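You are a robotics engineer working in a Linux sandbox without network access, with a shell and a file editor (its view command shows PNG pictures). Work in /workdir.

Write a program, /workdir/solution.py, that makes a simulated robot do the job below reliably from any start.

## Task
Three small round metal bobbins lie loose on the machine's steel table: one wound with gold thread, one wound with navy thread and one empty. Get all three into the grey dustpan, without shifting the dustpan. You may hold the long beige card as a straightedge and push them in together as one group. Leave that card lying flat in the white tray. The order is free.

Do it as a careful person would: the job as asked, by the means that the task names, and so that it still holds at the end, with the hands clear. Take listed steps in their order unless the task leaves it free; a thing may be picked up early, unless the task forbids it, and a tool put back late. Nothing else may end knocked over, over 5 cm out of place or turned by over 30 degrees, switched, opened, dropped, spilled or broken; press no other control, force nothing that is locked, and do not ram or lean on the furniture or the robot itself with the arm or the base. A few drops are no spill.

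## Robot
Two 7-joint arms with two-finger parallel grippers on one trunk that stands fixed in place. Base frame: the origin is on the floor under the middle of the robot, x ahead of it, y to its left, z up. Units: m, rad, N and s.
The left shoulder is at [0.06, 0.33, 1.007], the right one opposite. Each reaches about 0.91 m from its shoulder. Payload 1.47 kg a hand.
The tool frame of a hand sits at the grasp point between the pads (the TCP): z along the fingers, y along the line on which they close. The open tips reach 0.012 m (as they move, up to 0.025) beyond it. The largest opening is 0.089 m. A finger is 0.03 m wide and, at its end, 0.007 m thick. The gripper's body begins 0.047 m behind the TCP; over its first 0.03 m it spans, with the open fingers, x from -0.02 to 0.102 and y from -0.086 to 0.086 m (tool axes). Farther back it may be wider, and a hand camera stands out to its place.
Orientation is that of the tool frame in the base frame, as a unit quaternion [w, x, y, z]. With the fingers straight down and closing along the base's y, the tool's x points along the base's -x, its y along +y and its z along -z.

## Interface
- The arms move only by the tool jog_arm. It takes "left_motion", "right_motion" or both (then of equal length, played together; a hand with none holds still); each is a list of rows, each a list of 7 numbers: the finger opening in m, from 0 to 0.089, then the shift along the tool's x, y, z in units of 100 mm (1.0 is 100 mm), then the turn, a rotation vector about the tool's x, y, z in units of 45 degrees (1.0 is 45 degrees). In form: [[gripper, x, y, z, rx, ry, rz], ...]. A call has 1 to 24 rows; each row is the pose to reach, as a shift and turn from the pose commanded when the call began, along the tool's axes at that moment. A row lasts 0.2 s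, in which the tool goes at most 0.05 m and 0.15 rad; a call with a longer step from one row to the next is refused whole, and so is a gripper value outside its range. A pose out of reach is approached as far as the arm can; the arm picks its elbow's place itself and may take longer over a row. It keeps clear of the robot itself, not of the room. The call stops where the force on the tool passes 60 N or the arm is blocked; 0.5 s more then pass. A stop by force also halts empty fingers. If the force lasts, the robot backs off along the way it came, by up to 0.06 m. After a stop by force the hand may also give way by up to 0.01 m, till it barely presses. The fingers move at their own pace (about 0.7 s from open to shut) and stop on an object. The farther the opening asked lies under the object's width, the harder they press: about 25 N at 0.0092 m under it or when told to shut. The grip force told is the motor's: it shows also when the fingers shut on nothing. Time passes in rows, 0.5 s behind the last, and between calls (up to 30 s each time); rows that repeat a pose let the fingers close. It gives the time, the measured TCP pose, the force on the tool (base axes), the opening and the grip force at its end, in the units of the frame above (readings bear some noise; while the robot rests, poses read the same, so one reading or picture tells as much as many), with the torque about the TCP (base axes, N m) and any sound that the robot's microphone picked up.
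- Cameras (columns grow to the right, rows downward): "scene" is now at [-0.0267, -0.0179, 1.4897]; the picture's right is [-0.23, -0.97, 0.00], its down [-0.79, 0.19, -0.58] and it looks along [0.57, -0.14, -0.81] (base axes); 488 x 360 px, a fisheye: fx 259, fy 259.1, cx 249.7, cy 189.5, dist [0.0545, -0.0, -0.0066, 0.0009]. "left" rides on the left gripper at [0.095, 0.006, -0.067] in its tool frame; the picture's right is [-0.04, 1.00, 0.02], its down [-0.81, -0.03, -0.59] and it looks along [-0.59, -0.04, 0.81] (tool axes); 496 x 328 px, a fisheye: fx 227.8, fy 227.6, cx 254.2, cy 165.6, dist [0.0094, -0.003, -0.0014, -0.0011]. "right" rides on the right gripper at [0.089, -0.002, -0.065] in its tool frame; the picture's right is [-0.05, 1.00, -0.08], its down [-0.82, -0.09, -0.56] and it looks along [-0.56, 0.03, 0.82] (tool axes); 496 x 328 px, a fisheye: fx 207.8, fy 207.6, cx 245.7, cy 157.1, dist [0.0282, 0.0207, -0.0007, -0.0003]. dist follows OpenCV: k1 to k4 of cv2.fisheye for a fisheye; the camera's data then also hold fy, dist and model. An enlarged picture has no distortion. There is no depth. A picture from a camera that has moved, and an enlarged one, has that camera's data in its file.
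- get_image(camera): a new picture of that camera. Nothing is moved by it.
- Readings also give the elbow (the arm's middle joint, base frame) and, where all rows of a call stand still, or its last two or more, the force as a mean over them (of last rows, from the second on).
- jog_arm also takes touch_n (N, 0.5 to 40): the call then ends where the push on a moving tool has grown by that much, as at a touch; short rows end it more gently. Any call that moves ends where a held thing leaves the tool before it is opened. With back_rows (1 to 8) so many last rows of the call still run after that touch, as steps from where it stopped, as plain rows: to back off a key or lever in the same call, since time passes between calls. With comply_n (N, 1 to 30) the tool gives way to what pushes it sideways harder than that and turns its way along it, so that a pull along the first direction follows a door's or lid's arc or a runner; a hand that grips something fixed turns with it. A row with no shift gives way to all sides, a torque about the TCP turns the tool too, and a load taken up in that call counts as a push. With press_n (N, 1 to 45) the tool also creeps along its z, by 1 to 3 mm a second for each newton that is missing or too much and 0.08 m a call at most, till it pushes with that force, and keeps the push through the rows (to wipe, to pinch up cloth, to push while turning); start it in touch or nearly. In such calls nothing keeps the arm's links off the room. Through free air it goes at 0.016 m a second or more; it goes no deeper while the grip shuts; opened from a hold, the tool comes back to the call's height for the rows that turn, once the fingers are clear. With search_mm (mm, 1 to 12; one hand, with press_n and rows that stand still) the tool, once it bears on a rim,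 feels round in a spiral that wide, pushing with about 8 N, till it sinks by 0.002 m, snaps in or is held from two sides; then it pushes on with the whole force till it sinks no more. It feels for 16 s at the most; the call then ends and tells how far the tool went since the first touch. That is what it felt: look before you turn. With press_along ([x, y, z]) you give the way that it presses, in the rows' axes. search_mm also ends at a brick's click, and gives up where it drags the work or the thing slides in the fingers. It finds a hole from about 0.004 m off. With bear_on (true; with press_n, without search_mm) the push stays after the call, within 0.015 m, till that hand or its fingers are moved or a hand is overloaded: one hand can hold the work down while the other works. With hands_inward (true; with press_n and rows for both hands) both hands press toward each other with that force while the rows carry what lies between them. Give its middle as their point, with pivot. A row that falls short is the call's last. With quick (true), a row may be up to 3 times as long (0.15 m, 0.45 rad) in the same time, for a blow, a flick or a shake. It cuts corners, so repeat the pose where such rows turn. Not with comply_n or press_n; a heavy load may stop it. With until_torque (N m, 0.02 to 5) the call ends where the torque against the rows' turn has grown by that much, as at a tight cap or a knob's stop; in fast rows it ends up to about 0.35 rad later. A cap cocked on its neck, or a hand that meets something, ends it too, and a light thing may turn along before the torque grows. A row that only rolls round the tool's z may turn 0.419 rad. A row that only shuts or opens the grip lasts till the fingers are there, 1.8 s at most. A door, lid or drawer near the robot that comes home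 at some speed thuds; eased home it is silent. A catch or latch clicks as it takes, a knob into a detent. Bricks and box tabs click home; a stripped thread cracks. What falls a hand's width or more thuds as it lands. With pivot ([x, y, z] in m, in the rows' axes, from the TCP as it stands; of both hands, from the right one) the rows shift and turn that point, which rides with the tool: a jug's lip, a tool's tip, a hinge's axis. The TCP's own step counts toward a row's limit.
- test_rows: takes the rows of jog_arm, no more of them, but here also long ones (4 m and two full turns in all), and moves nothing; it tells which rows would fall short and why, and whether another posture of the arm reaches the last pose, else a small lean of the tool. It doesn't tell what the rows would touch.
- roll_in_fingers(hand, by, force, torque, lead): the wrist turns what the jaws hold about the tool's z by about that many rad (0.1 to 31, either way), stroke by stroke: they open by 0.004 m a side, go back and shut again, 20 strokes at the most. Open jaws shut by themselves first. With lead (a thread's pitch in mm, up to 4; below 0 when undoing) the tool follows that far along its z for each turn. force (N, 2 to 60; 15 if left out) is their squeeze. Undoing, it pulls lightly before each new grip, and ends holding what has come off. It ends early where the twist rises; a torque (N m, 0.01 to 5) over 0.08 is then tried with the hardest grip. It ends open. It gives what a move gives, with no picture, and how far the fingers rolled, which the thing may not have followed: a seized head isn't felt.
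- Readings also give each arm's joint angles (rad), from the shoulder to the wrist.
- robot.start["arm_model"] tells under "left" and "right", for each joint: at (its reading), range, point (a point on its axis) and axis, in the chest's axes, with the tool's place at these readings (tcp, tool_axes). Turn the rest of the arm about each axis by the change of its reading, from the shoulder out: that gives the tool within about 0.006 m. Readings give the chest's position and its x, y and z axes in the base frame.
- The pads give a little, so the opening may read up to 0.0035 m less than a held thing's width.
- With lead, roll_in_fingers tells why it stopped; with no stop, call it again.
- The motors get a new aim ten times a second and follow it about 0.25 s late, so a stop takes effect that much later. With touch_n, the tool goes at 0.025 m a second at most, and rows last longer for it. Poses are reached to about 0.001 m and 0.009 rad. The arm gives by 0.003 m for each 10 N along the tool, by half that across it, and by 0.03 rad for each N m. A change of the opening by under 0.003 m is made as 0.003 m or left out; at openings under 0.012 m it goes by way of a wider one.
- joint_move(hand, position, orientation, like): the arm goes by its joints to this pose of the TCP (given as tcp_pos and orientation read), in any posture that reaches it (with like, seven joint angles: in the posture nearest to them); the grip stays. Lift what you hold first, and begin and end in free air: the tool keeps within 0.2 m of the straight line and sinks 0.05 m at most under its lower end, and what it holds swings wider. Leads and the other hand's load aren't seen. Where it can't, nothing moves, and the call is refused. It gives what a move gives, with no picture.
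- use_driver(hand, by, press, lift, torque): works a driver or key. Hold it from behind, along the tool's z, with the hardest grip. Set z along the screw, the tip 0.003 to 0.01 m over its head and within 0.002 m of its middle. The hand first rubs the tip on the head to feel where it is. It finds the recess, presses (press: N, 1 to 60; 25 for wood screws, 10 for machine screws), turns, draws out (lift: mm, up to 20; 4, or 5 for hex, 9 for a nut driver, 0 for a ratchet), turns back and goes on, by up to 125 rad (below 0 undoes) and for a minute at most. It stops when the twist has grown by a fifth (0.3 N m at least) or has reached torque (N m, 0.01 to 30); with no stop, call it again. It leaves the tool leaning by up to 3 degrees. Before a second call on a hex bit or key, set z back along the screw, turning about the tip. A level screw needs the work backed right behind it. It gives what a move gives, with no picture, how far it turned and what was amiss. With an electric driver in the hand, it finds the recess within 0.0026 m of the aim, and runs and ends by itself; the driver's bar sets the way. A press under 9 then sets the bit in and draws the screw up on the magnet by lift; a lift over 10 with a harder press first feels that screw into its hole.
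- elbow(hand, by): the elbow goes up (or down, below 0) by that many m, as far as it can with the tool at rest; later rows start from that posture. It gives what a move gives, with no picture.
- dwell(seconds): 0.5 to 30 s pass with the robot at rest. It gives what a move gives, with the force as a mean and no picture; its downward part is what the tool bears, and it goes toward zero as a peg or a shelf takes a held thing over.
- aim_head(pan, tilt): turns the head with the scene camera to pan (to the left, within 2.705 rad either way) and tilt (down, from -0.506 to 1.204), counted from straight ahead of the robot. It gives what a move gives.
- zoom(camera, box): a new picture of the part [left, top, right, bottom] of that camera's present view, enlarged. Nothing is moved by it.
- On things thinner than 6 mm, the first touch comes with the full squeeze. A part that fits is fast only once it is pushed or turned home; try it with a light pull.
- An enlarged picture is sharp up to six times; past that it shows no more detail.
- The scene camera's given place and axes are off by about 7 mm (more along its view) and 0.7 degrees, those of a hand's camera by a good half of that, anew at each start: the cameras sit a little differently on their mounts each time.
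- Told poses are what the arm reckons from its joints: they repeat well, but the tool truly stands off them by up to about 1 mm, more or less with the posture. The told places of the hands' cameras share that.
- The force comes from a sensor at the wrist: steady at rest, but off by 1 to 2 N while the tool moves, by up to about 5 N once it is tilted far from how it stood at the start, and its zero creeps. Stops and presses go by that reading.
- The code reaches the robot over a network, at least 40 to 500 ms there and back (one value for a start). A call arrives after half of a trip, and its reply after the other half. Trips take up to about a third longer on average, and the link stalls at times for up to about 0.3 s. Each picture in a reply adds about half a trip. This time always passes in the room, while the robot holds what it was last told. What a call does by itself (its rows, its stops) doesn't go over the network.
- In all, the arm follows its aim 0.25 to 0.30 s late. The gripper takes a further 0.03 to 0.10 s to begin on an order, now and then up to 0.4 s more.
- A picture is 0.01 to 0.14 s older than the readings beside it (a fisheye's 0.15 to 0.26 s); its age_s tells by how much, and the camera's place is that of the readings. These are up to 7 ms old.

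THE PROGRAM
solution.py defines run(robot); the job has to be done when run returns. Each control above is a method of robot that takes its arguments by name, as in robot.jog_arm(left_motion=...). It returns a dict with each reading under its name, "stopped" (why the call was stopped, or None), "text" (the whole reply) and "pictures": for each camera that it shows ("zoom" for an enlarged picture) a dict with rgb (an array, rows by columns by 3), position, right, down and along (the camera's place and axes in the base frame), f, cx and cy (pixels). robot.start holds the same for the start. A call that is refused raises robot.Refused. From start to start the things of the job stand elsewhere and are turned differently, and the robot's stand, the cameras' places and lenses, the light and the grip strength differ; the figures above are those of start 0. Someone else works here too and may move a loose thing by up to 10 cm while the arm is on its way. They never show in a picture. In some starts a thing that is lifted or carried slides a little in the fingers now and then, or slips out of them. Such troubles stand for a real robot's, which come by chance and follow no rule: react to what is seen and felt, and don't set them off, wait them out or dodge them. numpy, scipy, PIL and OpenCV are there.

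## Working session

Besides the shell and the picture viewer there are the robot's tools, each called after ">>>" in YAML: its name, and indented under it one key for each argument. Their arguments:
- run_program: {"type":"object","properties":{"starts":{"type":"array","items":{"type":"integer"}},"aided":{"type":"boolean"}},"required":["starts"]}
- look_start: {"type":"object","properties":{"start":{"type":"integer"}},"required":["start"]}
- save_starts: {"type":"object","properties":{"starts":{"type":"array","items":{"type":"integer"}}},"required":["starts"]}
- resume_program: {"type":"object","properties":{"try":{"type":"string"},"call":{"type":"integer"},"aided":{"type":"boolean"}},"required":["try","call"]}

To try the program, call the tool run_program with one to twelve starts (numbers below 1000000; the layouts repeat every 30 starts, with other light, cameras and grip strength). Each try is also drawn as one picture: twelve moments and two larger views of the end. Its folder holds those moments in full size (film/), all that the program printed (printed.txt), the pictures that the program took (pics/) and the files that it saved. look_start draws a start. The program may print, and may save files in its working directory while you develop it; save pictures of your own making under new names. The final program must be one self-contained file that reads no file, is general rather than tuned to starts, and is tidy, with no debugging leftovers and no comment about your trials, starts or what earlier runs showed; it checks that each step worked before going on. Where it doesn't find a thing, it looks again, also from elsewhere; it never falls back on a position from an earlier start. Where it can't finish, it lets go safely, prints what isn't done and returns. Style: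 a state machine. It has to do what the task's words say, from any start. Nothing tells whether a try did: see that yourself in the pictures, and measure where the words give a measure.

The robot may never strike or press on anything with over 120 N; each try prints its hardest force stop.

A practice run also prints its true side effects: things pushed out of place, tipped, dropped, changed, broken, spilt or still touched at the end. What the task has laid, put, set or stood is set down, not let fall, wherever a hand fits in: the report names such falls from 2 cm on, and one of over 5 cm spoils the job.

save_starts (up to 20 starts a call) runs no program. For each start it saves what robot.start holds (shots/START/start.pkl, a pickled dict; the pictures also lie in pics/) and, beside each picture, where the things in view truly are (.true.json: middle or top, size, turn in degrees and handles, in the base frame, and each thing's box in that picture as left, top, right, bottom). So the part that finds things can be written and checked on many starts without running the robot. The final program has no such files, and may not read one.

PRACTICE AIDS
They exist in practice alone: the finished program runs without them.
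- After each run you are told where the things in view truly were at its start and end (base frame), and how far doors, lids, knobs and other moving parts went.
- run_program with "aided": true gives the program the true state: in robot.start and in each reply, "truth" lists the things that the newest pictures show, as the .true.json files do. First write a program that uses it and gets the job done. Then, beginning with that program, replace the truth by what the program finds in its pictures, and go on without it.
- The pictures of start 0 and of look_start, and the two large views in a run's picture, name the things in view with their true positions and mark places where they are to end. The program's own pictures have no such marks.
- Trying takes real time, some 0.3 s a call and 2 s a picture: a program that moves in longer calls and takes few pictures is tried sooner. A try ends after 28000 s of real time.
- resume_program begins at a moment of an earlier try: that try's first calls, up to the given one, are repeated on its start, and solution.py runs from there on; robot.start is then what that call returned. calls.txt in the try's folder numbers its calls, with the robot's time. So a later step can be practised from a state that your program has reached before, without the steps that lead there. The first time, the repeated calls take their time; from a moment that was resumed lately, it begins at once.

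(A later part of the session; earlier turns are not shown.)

```bash
cd /workdir/dev && ls && wc -l p*.py && cat build.py && cat p0_base.py
```

```text
a.png
b.png
b1.png
b2.png
b3.png
build.py
common.py
data.py
ed.py
edges.pkl
k1.py
k2.py
kin.py
lib0.py
lib1.py
m.py
m0.png
m1.png
m1.py
m2.png
old
p0_base.py
p1_vision.py
p2_motion.py
p3_plan.py
p4_job.py
s0.png
solution_dbg_backup.py
t1.py
t10.py
t11.py
t12.py
t13.py
t14.py
t15.py
t2.py
t3.py
t4.py
t5.py
t6.py
t7.py
t8.py
t9.py
tab.py
v1.py
v2.py
x1.py
x2.py
xs.py
  156 p0_base.py
  290 p1_vision.py
  243 p2_motion.py
  396 p3_plan.py
  467 p4_job.py
 1552 total
import sys,re
parts=[open('/workdir/dev/p0_base.py').read().rstrip('\n')+'\n']
for n in ('p1_vision','p2_motion','p3_plan','p4_job'):
    parts.append(open(f'/workdir/dev/{n}.py').read().split('#CUT\n')[1].strip('\n')+'\n')
s='\n\n'.join(parts)
s=''.join(l for l in s.splitlines(True) if '#DEV' not in l)
if 'debug' in sys.argv:
    s=''.join(l for l in s.splitlines(True) if not re.search(r"if DEBUG: print\('(pan|tray|card|edge', \[)",l))
    s+='\nDEBUG=True\nnp.set_printoptions(precision=4,suppress=True,linewidth=200)\n'
    s+='''
import builtins
def print(*a,**k):
    with open('log.txt','a') as f: builtins.print(*a,**k,file=f)
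    if 'end' not in k and not str(a[:1]).startswith("('calib"): builtins.print(*a,**k)
'''
    for a in sys.argv[2:]: s+=open(a).read()
else: s=''.join(l for l in s.splitlines(True) if 'if DEBUG' not in l)
open('/workdir/solution.py','w').write(s); print(len(s.splitlines()),'lines')
from contextlib import suppress
from dataclasses import dataclass, replace
from enum import Enum, auto
from itertools import product

import cv2
import numpy as np
from scipy import ndimage
from scipy.optimize import minimize
from scipy.spatial.transform import Rotation

UP = np.array([0.0, 0.0, 1.0])


# ---------------------------------------------------------------- geometry

def rot_y(angle):
    c, s = np.cos(angle), np.sin(angle)
    return np.array([[c, 0, s], [0, 1, 0], [-s, 0, c]])


def rot_z(angle):
    c, s = np.cos(angle), np.sin(angle)
    return np.array([[c, -s, 0], [s, c, 0], [0, 0, 1]])


def wrap(angle, period=2 * np.pi):
    return (angle + period / 2) % period - period / 2


def heading(vector):
    return float(np.arctan2(vector[1], vector[0]))


def distance(a, b):
    return np.linalg.norm(np.asarray(a)[..., :2] - np.asarray(b)[..., :2], axis=-1)


def at_height(xy, z):
    xy = np.asarray(xy, float)[..., :2]
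    return np.concatenate([xy, np.broadcast_to(z, xy.shape[:-1])[..., None]], -1)


def circle(count):
    angles = np.arange(count) * 2 * np.pi / count
    return np.stack([np.cos(angles), np.sin(angles)], -1)


def grid(xs, ys):
    return np.stack(np.meshgrid(xs, ys, indexing="ij"), -1)


UNIT_OUTLINE = circle(64) / np.abs(circle(64)).max(-1, keepdims=True) / 2


@dataclass
class Thing:
    """A frame on the table, with a footprint of the given size round its origin."""
    xy: np.ndarray
    yaw: float = 0.0
    size: tuple = (0.0, 0.0)

    def world(self, local):
        return np.asarray(local, float)[..., :2] @ rot_z(self.yaw)[:2, :2].T + self.xy

    def local(self, world):
        return (np.asarray(world, float)[..., :2] - self.xy) @ rot_z(self.yaw)[:2, :2]

    def gap(self, world):
        """Distance from the footprint, negative inside it."""
        beyond = np.abs(self.local(world)) - np.asarray(self.size) / 2
        return np.linalg.norm(np.maximum(beyond, 0), axis=-1) + np.minimum(beyond.max(-1), 0)

    def part(self, local, size, yaw=0.0):
        return Thing(self.world(local), self.yaw + yaw, size)

    def ahead(self):
        return rot_z(self.yaw)[:2, 0]

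    def outline(self):
        return self.world(UNIT_OUTLINE * self.size)


# ---------------------------------------------------------------- pictures

@dataclass
class View:
    """A picture with its camera; axes holds the picture's right, down and along as rows."""
    rgb: np.ndarray
    position: np.ndarray
    axes: np.ndarray
    focal: np.ndarray
    centre: np.ndarray
    fisheye: np.ndarray = None

    @classmethod
    def of(cls, picture):
        return cls(np.asarray(picture["rgb"], np.float32), np.array(picture["position"], float),
                   np.array([picture[k] for k in ("right", "down", "along")], float),
                   np.array([picture["f"], picture.get("fy", picture["f"])], float),
                   np.array([picture["cx"], picture["cy"]], float),
                   picture["dist"] if picture.get("model") == "fisheye" else None)

    def pixels(self, points):
        cam = (np.asarray(points) - self.position) @ self.axes.T
        if self.fisheye is None:
            scale = 1 / np.maximum(cam[..., 2:], 1e-4)
        else:
            radius = np.maximum(np.linalg.norm(cam[..., :2], axis=-1, keepdims=True), 1e-9)
            angle = np.minimum(np.arctan2(radius, cam[..., 2:]), 1.5)
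            scale = angle * np.polyval([*self.fisheye[::-1], 1], angle ** 2) / radius
        return cam[..., :2] * scale * self.focal + self.centre

    def points(self, uv, z):
        """Where the rays through pixels of an undistorted picture meet the level z."""
        rays = at_height((np.asarray(uv, float) - self.centre) / self.focal, 1.0) @ self.axes
        return self.position + rays * (z - self.position[2]) / np.minimum(rays[..., 2:], -1e-3)

    def shows(self, points, border=2):
        uv = self.pixels(points)
        return ((uv >= border) & (uv <= np.array(self.rgb.shape[1::-1]) - 1 - border)).all(-1)

    def sample(self, image, points):
        """Values of an image of this view at an array (rows, columns, 3) of points."""
        uv = self.pixels(points).astype(np.float32)
        return cv2.remap(image, uv, None, cv2.INTER_LINEAR, borderMode=cv2.BORDER_REPLICATE)

    def tone(self, blur=0.0):
        """Logarithmic brightness, so that contrasts don't depend on the exposure."""
        grey = self.rgb.mean(-1)
        return np.log((cv2.GaussianBlur(grey, (0, 0), blur) if blur else grey) + 12)

    def sloped(self, origin, gradient):
        """The view with heights counted from a slope through the origin, so that this slope counts as level."""
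        return replace(self, position=self.position - (self.position[:2] - origin) @ gradient * UP,
                       axes=self.axes @ (np.eye(3) + np.outer(UP, at_height(gradient, 0.0))))

    def box_round(self, points):
        uv = np.clip(self.pixels(points), 0, self.rgb.shape[1::-1])
        return [int(v) for v in (*uv.min(0), *uv.max(0))]


def stitch(tiles):
    """Blends enlargements taken by one resting camera into one wide picture."""
    focal, half = 950.0, np.array([1000, 280])
    rays = (grid(np.arange(2 * half[1]), np.arange(2 * half[0]))[..., ::-1] - half) / focal
    total = np.zeros((*rays.shape[:2], 3), np.float32)
    weights = np.full((*rays.shape[:2], 1), 1e-6, np.float32)
    for tile in tiles:
        uv = (rays * tile.focal + tile.centre).astype(np.float32)
        rgb = cv2.remap(tile.rgb, uv, None, cv2.INTER_CUBIC, borderMode=cv2.BORDER_REPLICATE)
        inset = np.minimum(uv, np.array(tile.rgb.shape[1::-1], np.float32) - 1 - uv).min(-1, keepdims=True)
        weight = np.where(inset > 1, inset, 1 / (2 - np.minimum(inset, 1)))
        total += weight * rgb
        weights += weight
    return View(np.maximum(total / weights, 0), tiles[0].position, tiles[0].axes, np.array([focal, focal]), half)
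```

```bash
cd /workdir/dev && cat p1_vision.py
```

```text
from p0_base import *
#CUT

# ---------------------------------------------------------------- finding things

BOBBIN_RADIUS, BOBBIN_HEIGHT = 0.0127, 0.011
CARD_THICKNESS = 0.003
TRAY_SIZE, TRAY_HEIGHT, TRAY_FLOOR, TRAY_WALL = np.array([0.211, 0.249]), 0.038, 0.0035, 0.0058
PAN_SIZE, PAN_HEIGHT, PAN_FLOOR = (0.216, 0.245), 0.05, 0.005
PAN_BED = Thing(np.array([-0.026, 0.0]), 0.0, (0.143, 0.202)) #DEV


class Wireframe:
    """Points on a thing's edges, each with the direction in which the picture should get darker."""

    def __init__(self, edges):
        """edges: (start, end, kind). A "step" is darker to the right of start -> end, a "line" to either side.
        "outer" and "inner" are the top edges of a light wall; where its face shows, the face's foot counts."""
        share = np.linspace(0.04, 0.96, 16)[:, None]
        self.edges = [(np.array(a, float), np.array(b, float), kind) for a, b, kind in edges]
        self.points = np.vstack([a + share * (b - a) for a, b, _ in self.edges])
        normals = np.repeat([np.cross(b - a, UP) for a, b, _ in self.edges], len(share), 0)
        self.normals = normals / np.linalg.norm(normals, axis=1, keepdims=True)
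        self.kinds = np.repeat([kind for _, _, kind in self.edges], len(share))

    def match(self, view, image, table, poses, reach):
        """How well, up to 1, the image shows the edges for each pose (x, y, yaw, x scale, y scale)."""
        x, y, yaw, sx, sy = np.atleast_2d(poses).T[..., None]

        def turned(a, b):
            return np.stack([a * np.cos(yaw) - b * np.sin(yaw), a * np.sin(yaw) + b * np.cos(yaw)], -1)

        xy = np.stack([x, y], -1) + turned(sx * self.points[:, 0], sy * self.points[:, 1])
        normals = turned(*self.normals.T[:2])
        outside = ((view.position[:2] - xy) * normals).sum(-1) > 0
        foot, crease = (self.kinds == "outer") & outside, (self.kinds == "inner") & ~outside
        z = table + np.select([foot, crease], [0, TRAY_FLOOR], self.points[:, 2])
        normals *= (reach + 0.003 * crease)[..., None]
        left, middle, right = (view.sample(image, at_height(xy + side * normals, z)) for side in (-1, 0, 1))
        step = np.select([crease, self.kinds == "inner", self.kinds == "line"],
                         [4 * (np.minimum(left, right) - middle), 2 * (right - left), np.abs(left - right)],
                         left - right)
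        return (step / (np.abs(step) + 0.12)).mean(-1)

    def guesses(self, view, table, lines, anchors):
        """Poses that lay one of the anchor edges along one of the picture's straight lines."""
        poses = []
        for start, end, _ in (self.edges[k] for k in anchors):
            length = distance(start, end)
            for a, b in view.points(lines, table + start[2])[..., :2]:
                spare = length - distance(a, b)
                if not -0.03 < spare < length - 0.07 or not 0.25 < a[0] < 0.95:
                    continue
                for way in ((b - a) / distance(a, b), (a - b) / distance(a, b)):
                    yaw = heading(way) - heading(end - start)
                    origin = (a + b) / 2 - (rot_z(yaw) @ (start + end) / 2)[:2]
                    slides = np.arange(-abs(spare) / 2 - 0.005, abs(spare) / 2 + 0.006, 0.005)
                    poses += [[*(origin + slide * way), yaw, 1, 1] for slide in slides]
        return np.array(poses[:30000]).reshape(-1, 5)

    def scan(self, view, image, table, pose, span, scales):
        """The best of the poses that are shifted by up to span from the given one and have one of the scales."""
        shifts = grid(*[np.arange(-span, span + 1e-6, 0.003)] * 2).reshape(-1, 2)
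        poses = np.vstack([np.c_[pose[:2] + shifts, np.tile([pose[2], k, k], (len(shifts), 1))] for k in scales])
        return poses[np.argmax(self.match(view, image, table, poses, 0.003))]

    def refine(self, view, image, table, pose, scalings=(), reaches=(0.003, 0.002, 0.0012)):
        """The best pose near the given one, and its match; scalings are the ways its size may change."""
        moves = np.vstack([np.diag([1, 1, 8, 0, 0])[:3], *[[0, 0, 0, *s] for s in scalings]])
        pose = np.array(pose, float)
        for reach in reaches:
            fit = minimize(lambda k: -self.match(view, image, table, pose + k @ moves * reach, reach)[0],
                           np.zeros(len(moves)), method="Nelder-Mead",
                           options={"initial_simplex": np.eye(len(moves) + 1, len(moves)), "xatol": 0.08,
                                    "fatol": 1e-3, "maxfev": 250})
            pose = pose + fit.x @ moves * reach
        return pose, -fit.fun


def rectangle(size, z, kind):
    corners = at_height(np.array([[1, -1], [1, 1], [-1, 1], [-1, -1]]) * np.asarray(size) / 2, z)
    return [(corners[k], corners[(k + 1) % 4], kind) for k in range(4)]


CARD_FRAME = Wireframe(rectangle((1, 1), CARD_THICKNESS / 2, "step"))
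TRAY_INSIDE = rectangle(TRAY_SIZE - 2 * TRAY_WALL, TRAY_HEIGHT, "inner")
TRAY_SHAPE = Wireframe(rectangle(TRAY_SIZE, TRAY_HEIGHT, "outer"))
TRAY_FROM_AFAR = Wireframe(rectangle(TRAY_SIZE, TRAY_HEIGHT, "step") + TRAY_SHAPE.edges + TRAY_INSIDE)
TRAY_FROM_ABOVE = Wireframe(rectangle(TRAY_SIZE, TRAY_HEIGHT, "line") + TRAY_INSIDE)
PAN_FRAME = Wireframe([
    ((0.066, -0.115, 0.005), (0.066, 0.115, 0.005), "step"),      # the floor meets the dark lip
    ((0.108, 0.118, 0.0), (0.108, -0.118, 0.0), "step"),          # the lip meets the table
    ((-0.105, 0.12, 0.048), (-0.105, -0.12, 0.048), "line"),     # back wall
    ((-0.055, 0.122, 0.048), (0.098, 0.122, 0.007), "line"),     # side walls
    ((-0.055, -0.122, 0.048), (0.098, -0.122, 0.007), "line")])


def straight_lines(tone):
    found = cv2.createLineSegmentDetector().detect(np.clip((tone - 3.0) * 95, 0, 255).astype(np.uint8))[0]
    lines = np.zeros((0, 2, 2)) if found is None else found.reshape(-1, 2, 2)
    return lines[distance(lines[:, 0], lines[:, 1]) > 40]


def patch(view, image, thing, xs, ys, z):
    return view.sample(image, at_height(thing.world(grid(np.linspace(*xs, 25), np.linspace(*ys, 25))), z))


def search(view, tone, table, frame, anchors, fit):
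    """The best (thing, score) that fit(pose) makes of the frame's likeliest poses in the whole view."""
    poses = frame.guesses(view, table, straight_lines(tone), anchors)
    results = [(None, 0.0)]
    if len(poses):
        poses = poses[np.argsort(-frame.match(view, tone, table, poses, 0.005))]
    while len(poses) and len(results) < 8:
        results.append(fit(poses[0]))
        poses = poses[(distance(poses, poses[0]) > 0.015) | (np.abs(wrap(poses[:, 2] - poses[0, 2], np.pi)) > 0.3)]
    return max(results, key=lambda result: result[1])


def find_pan(view, table):
    """The dustpan, its x toward the mouth, or None: an even dark lip, an even light floor, a hole in the handle."""
    tone = view.tone(0.8)

    def fit(pose):
        pose, match = PAN_FRAME.refine(view, tone, table, PAN_FRAME.scan(view, tone, table, pose, 0.009, [1]))
        pan = Thing(pose[:2], wrap(pose[2]), PAN_SIZE)
        floor = patch(view, tone, pan, (-0.04, 0.055), (-0.08, 0.08), table + PAN_FLOOR)
        lip = patch(view, tone, pan, (0.073, 0.1), (-0.1, 0.1), table + 0.003)
        handle = patch(view, tone, pan, (-0.241, -0.201), (-0.02, 0.02), table + 0.06)
        around = np.min([np.roll(handle, np.rint(4 * way).astype(int), (0, 1)) for way in circle(8)], 0)
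        contrast, hole = np.percentile(floor, 25) - np.percentile(lip, 85), (around - handle)[4:-4, 4:-4].max()
        if DEBUG == 2: LOG.append((pan,match,contrast,hole))
        return pan, match + min(contrast, 0.3) - max(contrast - 1.0, 0.0) + min(0.6 * hole, 0.35)

    pan, score = search(view, tone, table, PAN_FRAME, [0], fit)
    if DEBUG: print('pan', round(score,2), end=' ')
    return pan if score > 0.9 else None


def tray_fits(view, tone, table, rough, frame):
    """The frame's best pose and match near a rough place of the tray, lengthwise and crosswise."""
    for yaw in (rough.yaw, rough.yaw + np.pi / 2):
        pose = frame.scan(view, tone, table, np.array([*rough.xy, yaw]), 0.045, np.arange(0.92, 1.09, 0.02))
        pose, match = frame.refine(view, tone, table, pose, [(6, 0), (0, 6)])
        yield pose, match - abs(pose[3] - pose[4])


def tray_at(pose):
    return Thing(pose[:2], wrap(pose[2], np.pi), TRAY_SIZE * pose[3:])


def find_tray(view, table):
    """The tray, its y along its length, or None: a light box with darker ground all round it."""
    tone = view.tone(0.8)

    def contrast(pose):
        return np.mean([TRAY_SHAPE.match(view, tone, table, pose, reach) for reach in (0.01, 0.016, 0.022, 0.028)])

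    def fit(pose):
        pose, match = TRAY_FROM_AFAR.refine(view, tone, table, pose, [(6, 6)])
        return tray_at(pose), match + contrast(pose)

    rough = search(view, tone, table, TRAY_FROM_AFAR, [0, 1], fit)[0]
    if rough is None:
        return None
    fits = [(pose, match + contrast(pose)) for pose, match in tray_fits(view, tone, table, rough, TRAY_FROM_AFAR)]
    pose, score = max(fits, key=lambda result: result[1])
    if DEBUG: print('tray', np.round(sorted(r[1] for r in fits),2), end=' ')
    return tray_at(pose) if score > 0.75 else None


def find_tray_from_above(view, table, rough):
    """The tray as a view into it shows it near its rough place, or None."""
    pose, match = max(tray_fits(view, view.tone(0.8), table, rough, TRAY_FROM_ABOVE), key=lambda result: result[1])
    if DEBUG: print('above', round(match,2), end=' ')
    return tray_at(pose) if match > 0.48 else None


def find_edge(view, table):
    """The table's front edge as a frame on it whose x points inward: the farthest of the long lines there."""
    xs, ys = np.arange(0.28, 0.64, 0.001), np.arange(-0.6, 0.35, 0.008)
    tone, slopes = view.tone(0.7), np.arange(-0.3, 0.3, 0.0025)
    image = view.sample(tone, at_height(grid(np.arange(0.08, 0.84, 0.001), ys), table))
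    step = np.roll(image, -2, 0) - np.roll(image, 2, 0)
    step = step / (np.abs(step) + 0.06)
    rows = np.rint((xs[None, :, None] - 0.08 - slopes[:, None, None] * ys) / 0.001).astype(int)
    support = step[rows, np.arange(len(ys))].mean(-1)
    best = np.argmax((support ** 2).sum(1))
    support = support[best]
    strongest = np.argmax(np.abs(support))
    if DEBUG: print('edge', [(int(k-strongest),round(float(support[k]),2)) for k in range(1,len(xs)-1) if abs(support[k])>0.15 and abs(support[k])==np.abs(support[max(k-4,0):k+5]).max()], end=' ')
    peaks = np.flatnonzero((support == ndimage.maximum_filter1d(support, 9)) & (support > max(0.35, 0.55 * support.max())))
    peaks = peaks[np.abs(peaks - strongest) < 60]
    return Thing(np.array([xs[peaks.max()], 0.0]), float(np.arctan(slopes[best]))) if len(peaks) else None


def find_card(view, z, region):
    """The card lying on the level z within the region, its y along its length, or None."""
    cell = 0.0015
    places = region.world(grid(*[np.arange(-s / 2, s / 2, cell) for s in region.size]))
    points = at_height(places, z + CARD_THICKNESS / 2)
    shown = view.shows(points)
    if not shown.any():
        return None
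    logs = np.log(cv2.GaussianBlur(view.rgb, (0, 0), 0.8) + 12)
    colours = np.dstack([logs[..., 0] - logs[..., 1], logs[..., 1] - logs[..., 2], 0.15 * logs.mean(-1)])
    seen = view.sample(colours, points)
    grey = np.median(seen[shown & (seen[..., 2] >= np.percentile(seen[shown][:, 2], 30))], 0)
    tint = seen - grey
    beige = np.clip(np.minimum(2 * tint[..., 0], tint[..., 1]), 0, 0.25) * shown
    seed = np.unravel_index(np.argmax(cv2.blur(beige, (35, 35), borderType=cv2.BORDER_CONSTANT)), beige.shape)
    own = np.median(seen[distance(places, places[seed]) < 0.02], 0)
    contrast = np.linalg.norm((own - grey)[:2])
    if DEBUG == 3: LOG.append(contrast)
    if contrast < 0.06:
        return None
    shade = np.float32([*(own - grey)[:2], -0.06])                  # a shadow makes it deeper and darker
    shaded = np.clip((colours - own)[..., :2] @ shade[:2] / contrast ** 2, 0, 1.5)[..., None] * shade
    likeness = 1 - np.minimum(np.linalg.norm(colours - own - shaded, axis=-1) / contrast, 1)
    likeness = cv2.morphologyEx(likeness, cv2.MORPH_CLOSE, np.ones((5, 5)))     # wipes out the print
    image, disc = view.sample(likeness, points) * shown, cv2.getStructuringElement(cv2.MORPH_ELLIPSE, (17, 17))
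    fits = [(0.0, None)]
    for least in (0.6, 0.5, 0.4, 0.3, 0.2):       # the card's tint varies along it with the light
        mask = ndimage.binary_fill_holes(ndimage.binary_closing(image > least))
        labels = ndimage.label(cv2.morphologyEx(mask.astype(np.uint8), cv2.MORPH_OPEN, disc))[0]
        if not labels[seed]:
            continue
        inside = places[labels == labels[seed]]
        middle, (a, b), degrees = cv2.minAreaRect((inside * 1000).astype(np.float32))
        pose = [*np.array(middle) / 1000, np.radians(degrees + 90 * (a > b)), min(a, b) / 1000, max(a, b) / 1000]
        pose, match = CARD_FRAME.refine(view, 0.15 * likeness, z, pose, [(1, 0), (0, 1)], (0.002, 0.001))
        filled = len(inside) * cell ** 2 / (pose[3] * pose[4])
        if DEBUG == 2: LOG.append(np.r_[least,contrast,match,filled,pose[3:]])
        if 0.043 < pose[3] < 0.1 and 0.12 < pose[4] < 0.28 and 0.7 < filled < 1.1:
            card = Thing(pose[:2], wrap(pose[2], np.pi), pose[3:])
            fits.append((match + min(filled, 0.9) + 0.05 * bool(whole(card)), card))
    return max(fits, key=lambda fit: fit[0])[1]


def whole(card):
    """The card if it shows in its full shape, as it does when it lies flat and nothing hides it; else None."""
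    return card if card and 0.052 < card.size[0] < 0.08 and 0.162 < card.size[1] < 0.238 else None


def find_leaning_card(view, table, tray, size, region):
    """The card of the known size near the tray, and the rim that it leans on as a frame whose x points downhill
    (None if it lies flat); or None. The slope on which the card shows in its true size is the right one."""
    flat, rough = find_card(view, table + TRAY_FLOOR / 2, region), find_card(view, table + TRAY_HEIGHT, region)
    fits = [(flat, None, np.zeros(2))] if flat else []
    rims = [tray.part(way * (tray.size - TRAY_WALL) / 2, (0, 0), heading(way)) for way in circle(4)]
    for turn in (0, np.pi) if rough else ():
        card, rim = rough, max(rims, key=lambda r: r.local(rough.outline())[:, 0].max()).part([0, 0], (0, 0), turn)
        for _ in range(3):
            gradient = -rim.ahead() * TRAY_HEIGHT / max(rim.local(card.outline())[:, 0].max(), 0.045)
            card = find_card(view.sloped(rim.xy, gradient), table + TRAY_HEIGHT, region)
            if card is None:
                break
        if card and rim.local(card.xy)[0] > -0.015:
            fits.append((card, rim, gradient))

    def misfit(fit):
        return np.abs(fit[0].size * np.hypot(1, fit[2] @ rot_z(fit[0].yaw)[:2, :2]) / size - 1).sum()

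    if DEBUG: print('lean', [(f[0].xy.round(3), round(np.degrees(f[0].yaw)), f[1] and round(np.degrees(f[1].yaw)), round(misfit(f),3)) for f in fits], end=' ')
    return min(fits, key=misfit)[:2] if fits else None


def find_bobbins(view, z, region):
    """Bobbins standing on the level z, the clearest first, as (score, xy): a dark hole in an even disc."""
    cell = 0.001
    places = region.world(grid(*[np.arange(-s / 2, s / 2, cell) for s in region.size]))
    tone, top = view.tone(0.5), z + BOBBIN_HEIGHT
    image = view.sample(tone, at_height(places, top))
    hollow = cv2.GaussianBlur(image, (0, 0), 4) - cv2.GaussianBlur(image, (0, 0), 1.5)
    spots = places[(hollow == cv2.dilate(hollow, np.ones((9, 9)))) & (hollow > 0.06)]
    radii = np.array([0.0006, 0.0014, 0.0052, 0.007, 0.009])
    near = grid(*[np.linspace(-0.004, 0.004, 17)] * 2)
    found = []
    for spot in spots[view.shows(at_height(spots, top), 10)]:
        rings = view.sample(tone, at_height(spot + radii[:, None, None] * circle(16), top))
        hole, disc = rings[:2].mean(), rings[2:]
        score = (np.median(disc) - hole) / (0.025 + disc.std())
        if score > 3:
            weight = np.maximum((np.median(disc) + hole) / 2 - view.sample(tone, at_height(spot + near, top)), 1e-9)
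            found.append((float(score), spot + (weight[..., None] * near).sum((0, 1)) / weight.sum()))
    found.sort(key=lambda item: -item[0])
    return [item for k, item in enumerate(found) if all(distance(item[1], xy) > 0.02 for _, xy in found[:k])]
#CUT
DEBUG=False
LOG=[]
```

```bash
cd /workdir/dev && cat p2_motion.py
```

```text
from p1_vision import *
#CUT

# ---------------------------------------------------------------- the arms

DOWN = np.diag([-1.0, 1.0, -1.0])                               # fingers down, closing along y
LEVEL = np.array([[0.0, 0, 1], [-1, 0, 0], [0, -1, 0]])         # fingers along x, one over the other
SAFE_HEIGHT = 0.12                                              # of the TCP over the table, for moves by the joints
TOUCH = 3.0


class Setback(Exception):
    """A step didn't work out."""


class Shortfall(Setback):
    """A hand didn't get all the way to its aim."""


def tip_reach(opening):
    """How far the fingertips stand beyond the TCP."""
    return np.interp(opening, [0.025, 0.04, 0.06, 0.089], [0.024, 0.023, 0.020, 0.012])


@dataclass
class Pose:
    position: np.ndarray
    axes: np.ndarray
    opening: float

    @classmethod
    def standing(cls, xy, z, axes, opening):
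        """The pose with the fingertips round xy and their lowest corner at the height z."""
        tips = at_height(xy, z + 0.015 * abs(axes[2, 0]))
        return cls(tips - tip_reach(opening) * axes[:, 2], axes, opening)

    def shifted(self, vector):
        return replace(self, position=self.position + vector)

    def backed(self, length):
        return self.shifted(-length * self.axes[:, 2])

    def at_height(self, z):
        return replace(self, position=at_height(self.position, z))

    def tip_height(self):
        return self.position[2] + tip_reach(self.opening) * self.axes[2, 2] - 0.015 * abs(self.axes[2, 0])

    def hull(self):
        """Points on the outside of the fingers, the gripper's body, its camera and the wrist."""
        half, tip = self.opening / 2, tip_reach(self.opening)
        profile = [(half, tip), (half + 0.007, tip), (half + 0.012, tip - 0.02), (half + 0.02, tip - 0.04)]
        points = [(x, side * y, z) for x in (-0.015, 0, 0.015) for side in (-1, 1) for y, z in profile]
        points += [(x, y * (half + 0.042), z) for y in np.linspace(-1, 1, 7)
                   for z, xs in ((-0.047, np.linspace(-0.02, 0.102, 7)), (-0.11, (-0.04, 0.04))) for x in xs]
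        points += [(0.115, y, z) for y in (-0.03, 0.03) for z in (-0.07, -0.11)]
        points += [(x, y, z) for x, y in 0.05 * circle(8) for z in (-0.16, -0.21, -0.26)]
        return np.array(points) @ self.axes.T + self.position


def interpolate(poses, step, turn=0.12):
    """The poses after the first one, with so many between them that none is over step or turn from the last."""
    result = []
    for a, b in zip(poses, poses[1:]):
        shift, twist = b.position - a.position, Rotation.from_matrix(a.axes.T @ b.axes).as_rotvec()
        count = 1 + int(max(np.linalg.norm(shift) / step, np.linalg.norm(twist) / turn))
        result += [Pose(a.position + k * shift, a.axes @ Rotation.from_rotvec(k * twist).as_matrix(), b.opening)
                   for k in np.arange(1, count + 1) / count]
    return result


class Chain:
    """The kinematics of one arm, in the base frame."""

    def __init__(self, start, hand):
        model, chest, origin = start["arm_model"][hand], np.array(start["chest axes"]), start["chest position"]
        self.zero, self.limits = np.array(model["at"]), np.array(model["range"]).T
        self.points, self.axes = np.array(model["point"]) @ chest + origin, np.array(model["axis"]) @ chest
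        self.axes /= np.linalg.norm(self.axes, axis=1, keepdims=True)
        self.tcp, self.tool = np.array(model["tcp"]) @ chest + origin, (np.array(model["tool_axes"]) @ chest).T

    def forward(self, joints):
        """The tool's position and axes, and the Jacobian."""
        turn, shift, points, axes = np.eye(3), np.zeros(3), [], []
        turns = Rotation.from_rotvec(self.axes * (joints - self.zero)[:, None]).as_matrix()
        for point, axis, own in zip(self.points, self.axes, turns):
            points.append(turn @ point + shift)
            axes.append(turn @ axis)
            turn, shift = turn @ own, shift + turn @ (point - own @ point)
        position = turn @ self.tcp + shift
        return position, turn @ self.tool, np.hstack([np.cross(axes, position - points), 0.3 * np.array(axes)]).T

    def solve(self, pose, joints, upright=False):
        """Joint angles near the given ones that reach the pose with the elbow bent and the wrist off its stops, or None."""
        joints = np.array(joints, float)
        for attempt in range(40):
            position, axes, jacobian = self.forward(joints)
            error = np.r_[pose.position - position, 0.3 * Rotation.from_matrix(pose.axes @ axes.T).as_rotvec()]
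            settling = upright and attempt < 10
            if np.linalg.norm(error) < 5e-4 and not settling:
                return joints if joints[3] > 0.7 and np.abs(joints[4::2]).max() < 2.92 else None
            inverse = jacobian.T @ np.linalg.inv(jacobian @ jacobian.T + 1e-4 * np.eye(6))
            wish = -0.7 * settling * joints * (np.arange(7) == 2)
            change = inverse @ (error - jacobian @ wish) + wish
            joints = np.clip(joints + change / max(1, np.abs(change).max() / 0.4), *(self.limits + [[0.12], [-0.12]]))
        return None

    def follow(self, joints, poses):
        """The joint angles after jogging through the poses from the given ones, or None."""
        for pose in interpolate([Pose(*self.forward(joints)[:2], 0.0), *poses], 0.025, 0.1):
            before, joints = joints, self.solve(pose, joints)
            if joints is None or np.abs(joints - before).max() > 0.6:
                return None
        return joints


class Arm:
    def __init__(self, robot, hand):
        self.robot, self.hand, self.reading = robot, hand, dict(robot.start)
        self.side = 1 if hand == "left" else -1
        self.chain = Chain(robot.start, hand)
        self.rest = Pose(np.array([0.27, 0.59 * self.side, 1.2]), rot_z(2.05 * self.side) @ DOWN, 0.05)
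        self.holding = False
        self.camera_error = None                                # of the camera's told place, in the tool frame
        camera, pose = View.of(robot.start["pictures"][hand]), self.pose
        self.camera = replace(camera, position=(camera.position - pose.position) @ pose.axes,
                              axes=camera.axes @ pose.axes)

    @property
    def pose(self):
        axes = Rotation.from_quat(np.roll(self.reading[f"{self.hand}_orientation"], -1)).as_matrix()
        return Pose(np.array(self.reading[f"{self.hand}_tcp_pos"]), axes, self.reading[f"{self.hand}_opening"])

    @property
    def joints(self):
        return np.array(self.reading[f"{self.hand}_joint angles"])

    @property
    def torque(self):
        return np.array(self.reading[f"{self.hand}_torque"])

    def call(self, control, **arguments):
        try:
            reply = getattr(self.robot, control)(**arguments)
        except self.robot.Refused as refusal:
            raise Setback(f"{control} was refused: {refusal}") from None
        self.reading.update(reply)
        return reply

    def posture(self, pose):
        """Joint angles for the pose with the elbow up, from which jogs stay off the joints' limits, or None."""
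        bearing = heading(pose.position - self.chain.points[1])
        if pose.axes[2, 2] > -0.7:
            seed = [1.2, 0.4, 0, 2.1, -1.3, 1.8, 1.05]
        else:
            seed = [-self.side * bearing, 0.4, 0, 1.5, 0, 1.3, wrap(self.side * (heading(pose.axes[:, 0]) - bearing))]
        return self.chain.solve(pose, seed, upright=True)

    def reaches(self, poses):
        """Whether the arm can travel to the first pose and jog on through the others."""
        joints = self.posture(poses[0])
        return joints is not None and self.chain.follow(joints, poses) is not None

    def sweep(self, poses):
        """The hand's poses on its way through the given ones by the joints."""
        postures = [self.joints, *map(self.posture, poses)]
        return [Pose(*self.chain.forward(joints)[:2], self.pose.opening)
                for a, b in zip(postures, postures[1:]) for joints in np.linspace(a, b, 25)]

    def travel(self, pose, retries=2):
        """Moves by the joints; where the robot finds no way, it tries again from a little higher."""
        orientation = np.roll(Rotation.from_matrix(pose.axes).as_quat(), 1)
        try:
            reply = self.call("joint_move", hand=self.hand, position=pose.position.tolist(),
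                              orientation=orientation.tolist(), like=self.posture(pose).tolist())
        except Setback:
            if not retries:
                raise
            if DEBUG: print('joint_move refused; again')
            self.jog([self.pose.shifted([-0.01, 0, 0.03])])
            return self.travel(pose, retries - 1)
        if reply["stopped"]:
            raise Setback(reply["stopped"])

    def jog(self, poses, step=0.035, turn=0.12, **options):
        """Moves through the poses on straight lines. Returns whether a touch that was asked for ended the move."""
        path = interpolate([self.pose, *poses], step, turn)
        for first in range(0, len(path), 24):
            part, base = path[first:first + 24], self.pose
            rows = [np.r_[0.0 if self.holding else np.clip(pose.opening, 0, 0.089),
                          (pose.position - base.position) @ base.axes / 0.1,
                          Rotation.from_matrix(base.axes.T @ pose.axes).as_rotvec() / (np.pi / 4)].tolist()
                    for pose in part]
            stopped = self.call("jog_arm", **{f"{self.hand}_motion": rows}, **options)["stopped"]
            if stopped and "as much as was asked" in stopped:
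                return True
            if stopped:
                raise Setback(stopped)
            miss = (self.pose.position - part[-1].position) * [1, 1, "press_n" not in options]
            if np.linalg.norm(miss) > 0.008 or np.abs(self.pose.axes - part[-1].axes).max() > 0.06:
                raise Shortfall(f"the {self.hand} hand fell short of its aim")
        return False

    def feel(self, *poses, step=0.003):
        return self.jog(poses, step, 0.03, touch_n=TOUCH)

    def shut(self):
        """Shuts the fingers and returns the width that stays between them."""
        self.holding = True
        self.jog([self.pose] * 3)
        return self.pose.opening

    def open(self, *openings):
        self.holding = False
        self.jog([replace(self.pose, opening=opening) for opening in openings])

    def look(self, centre, radius):
        """An enlarged picture of a level disc, with the camera's place corrected as far as it is known."""
        pose = self.pose
        camera = replace(self.camera, position=pose.position + pose.axes @ self.camera.position,
                         axes=self.camera.axes @ pose.axes.T)
        box = camera.box_round(centre + at_height(radius * circle(12), 0.0))
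        view = View.of(self.call("zoom", camera=self.hand, box=box)["pictures"]["zoom"])
        if self.camera_error is not None:
            view.position -= pose.axes @ self.camera_error
        return view

    def calibrate(self, sightings):
        """Works out the camera's error from (tool axes, camera's place, point seen) of one point, seen from
        several sides. Returns where the point is."""
        blocks = []
        for axes, camera, point in sightings:
            ray = point - camera
            blocks.append(np.c_[np.eye(2), np.c_[np.eye(2), -ray[:2] / ray[2]] @ axes])
        system = np.vstack([*blocks, 0.15 * np.eye(5)[2:]])
        seen = np.concatenate([*(point[:2] for _, _, point in sightings), np.zeros(3)])
        solution = np.linalg.lstsq(system, seen, rcond=None)[0]
        if DEBUG: print('calib', self.hand, (solution*1000).round(1), ((system @ solution - seen)*1000).round(1)[:-3])
        if np.abs(system @ solution - seen)[:-3].max() > 0.004:
            raise Setback("the thing wasn't in the same place in all pictures")
        self.camera_error = solution[2:]
        return solution[:2]
#CUT
```

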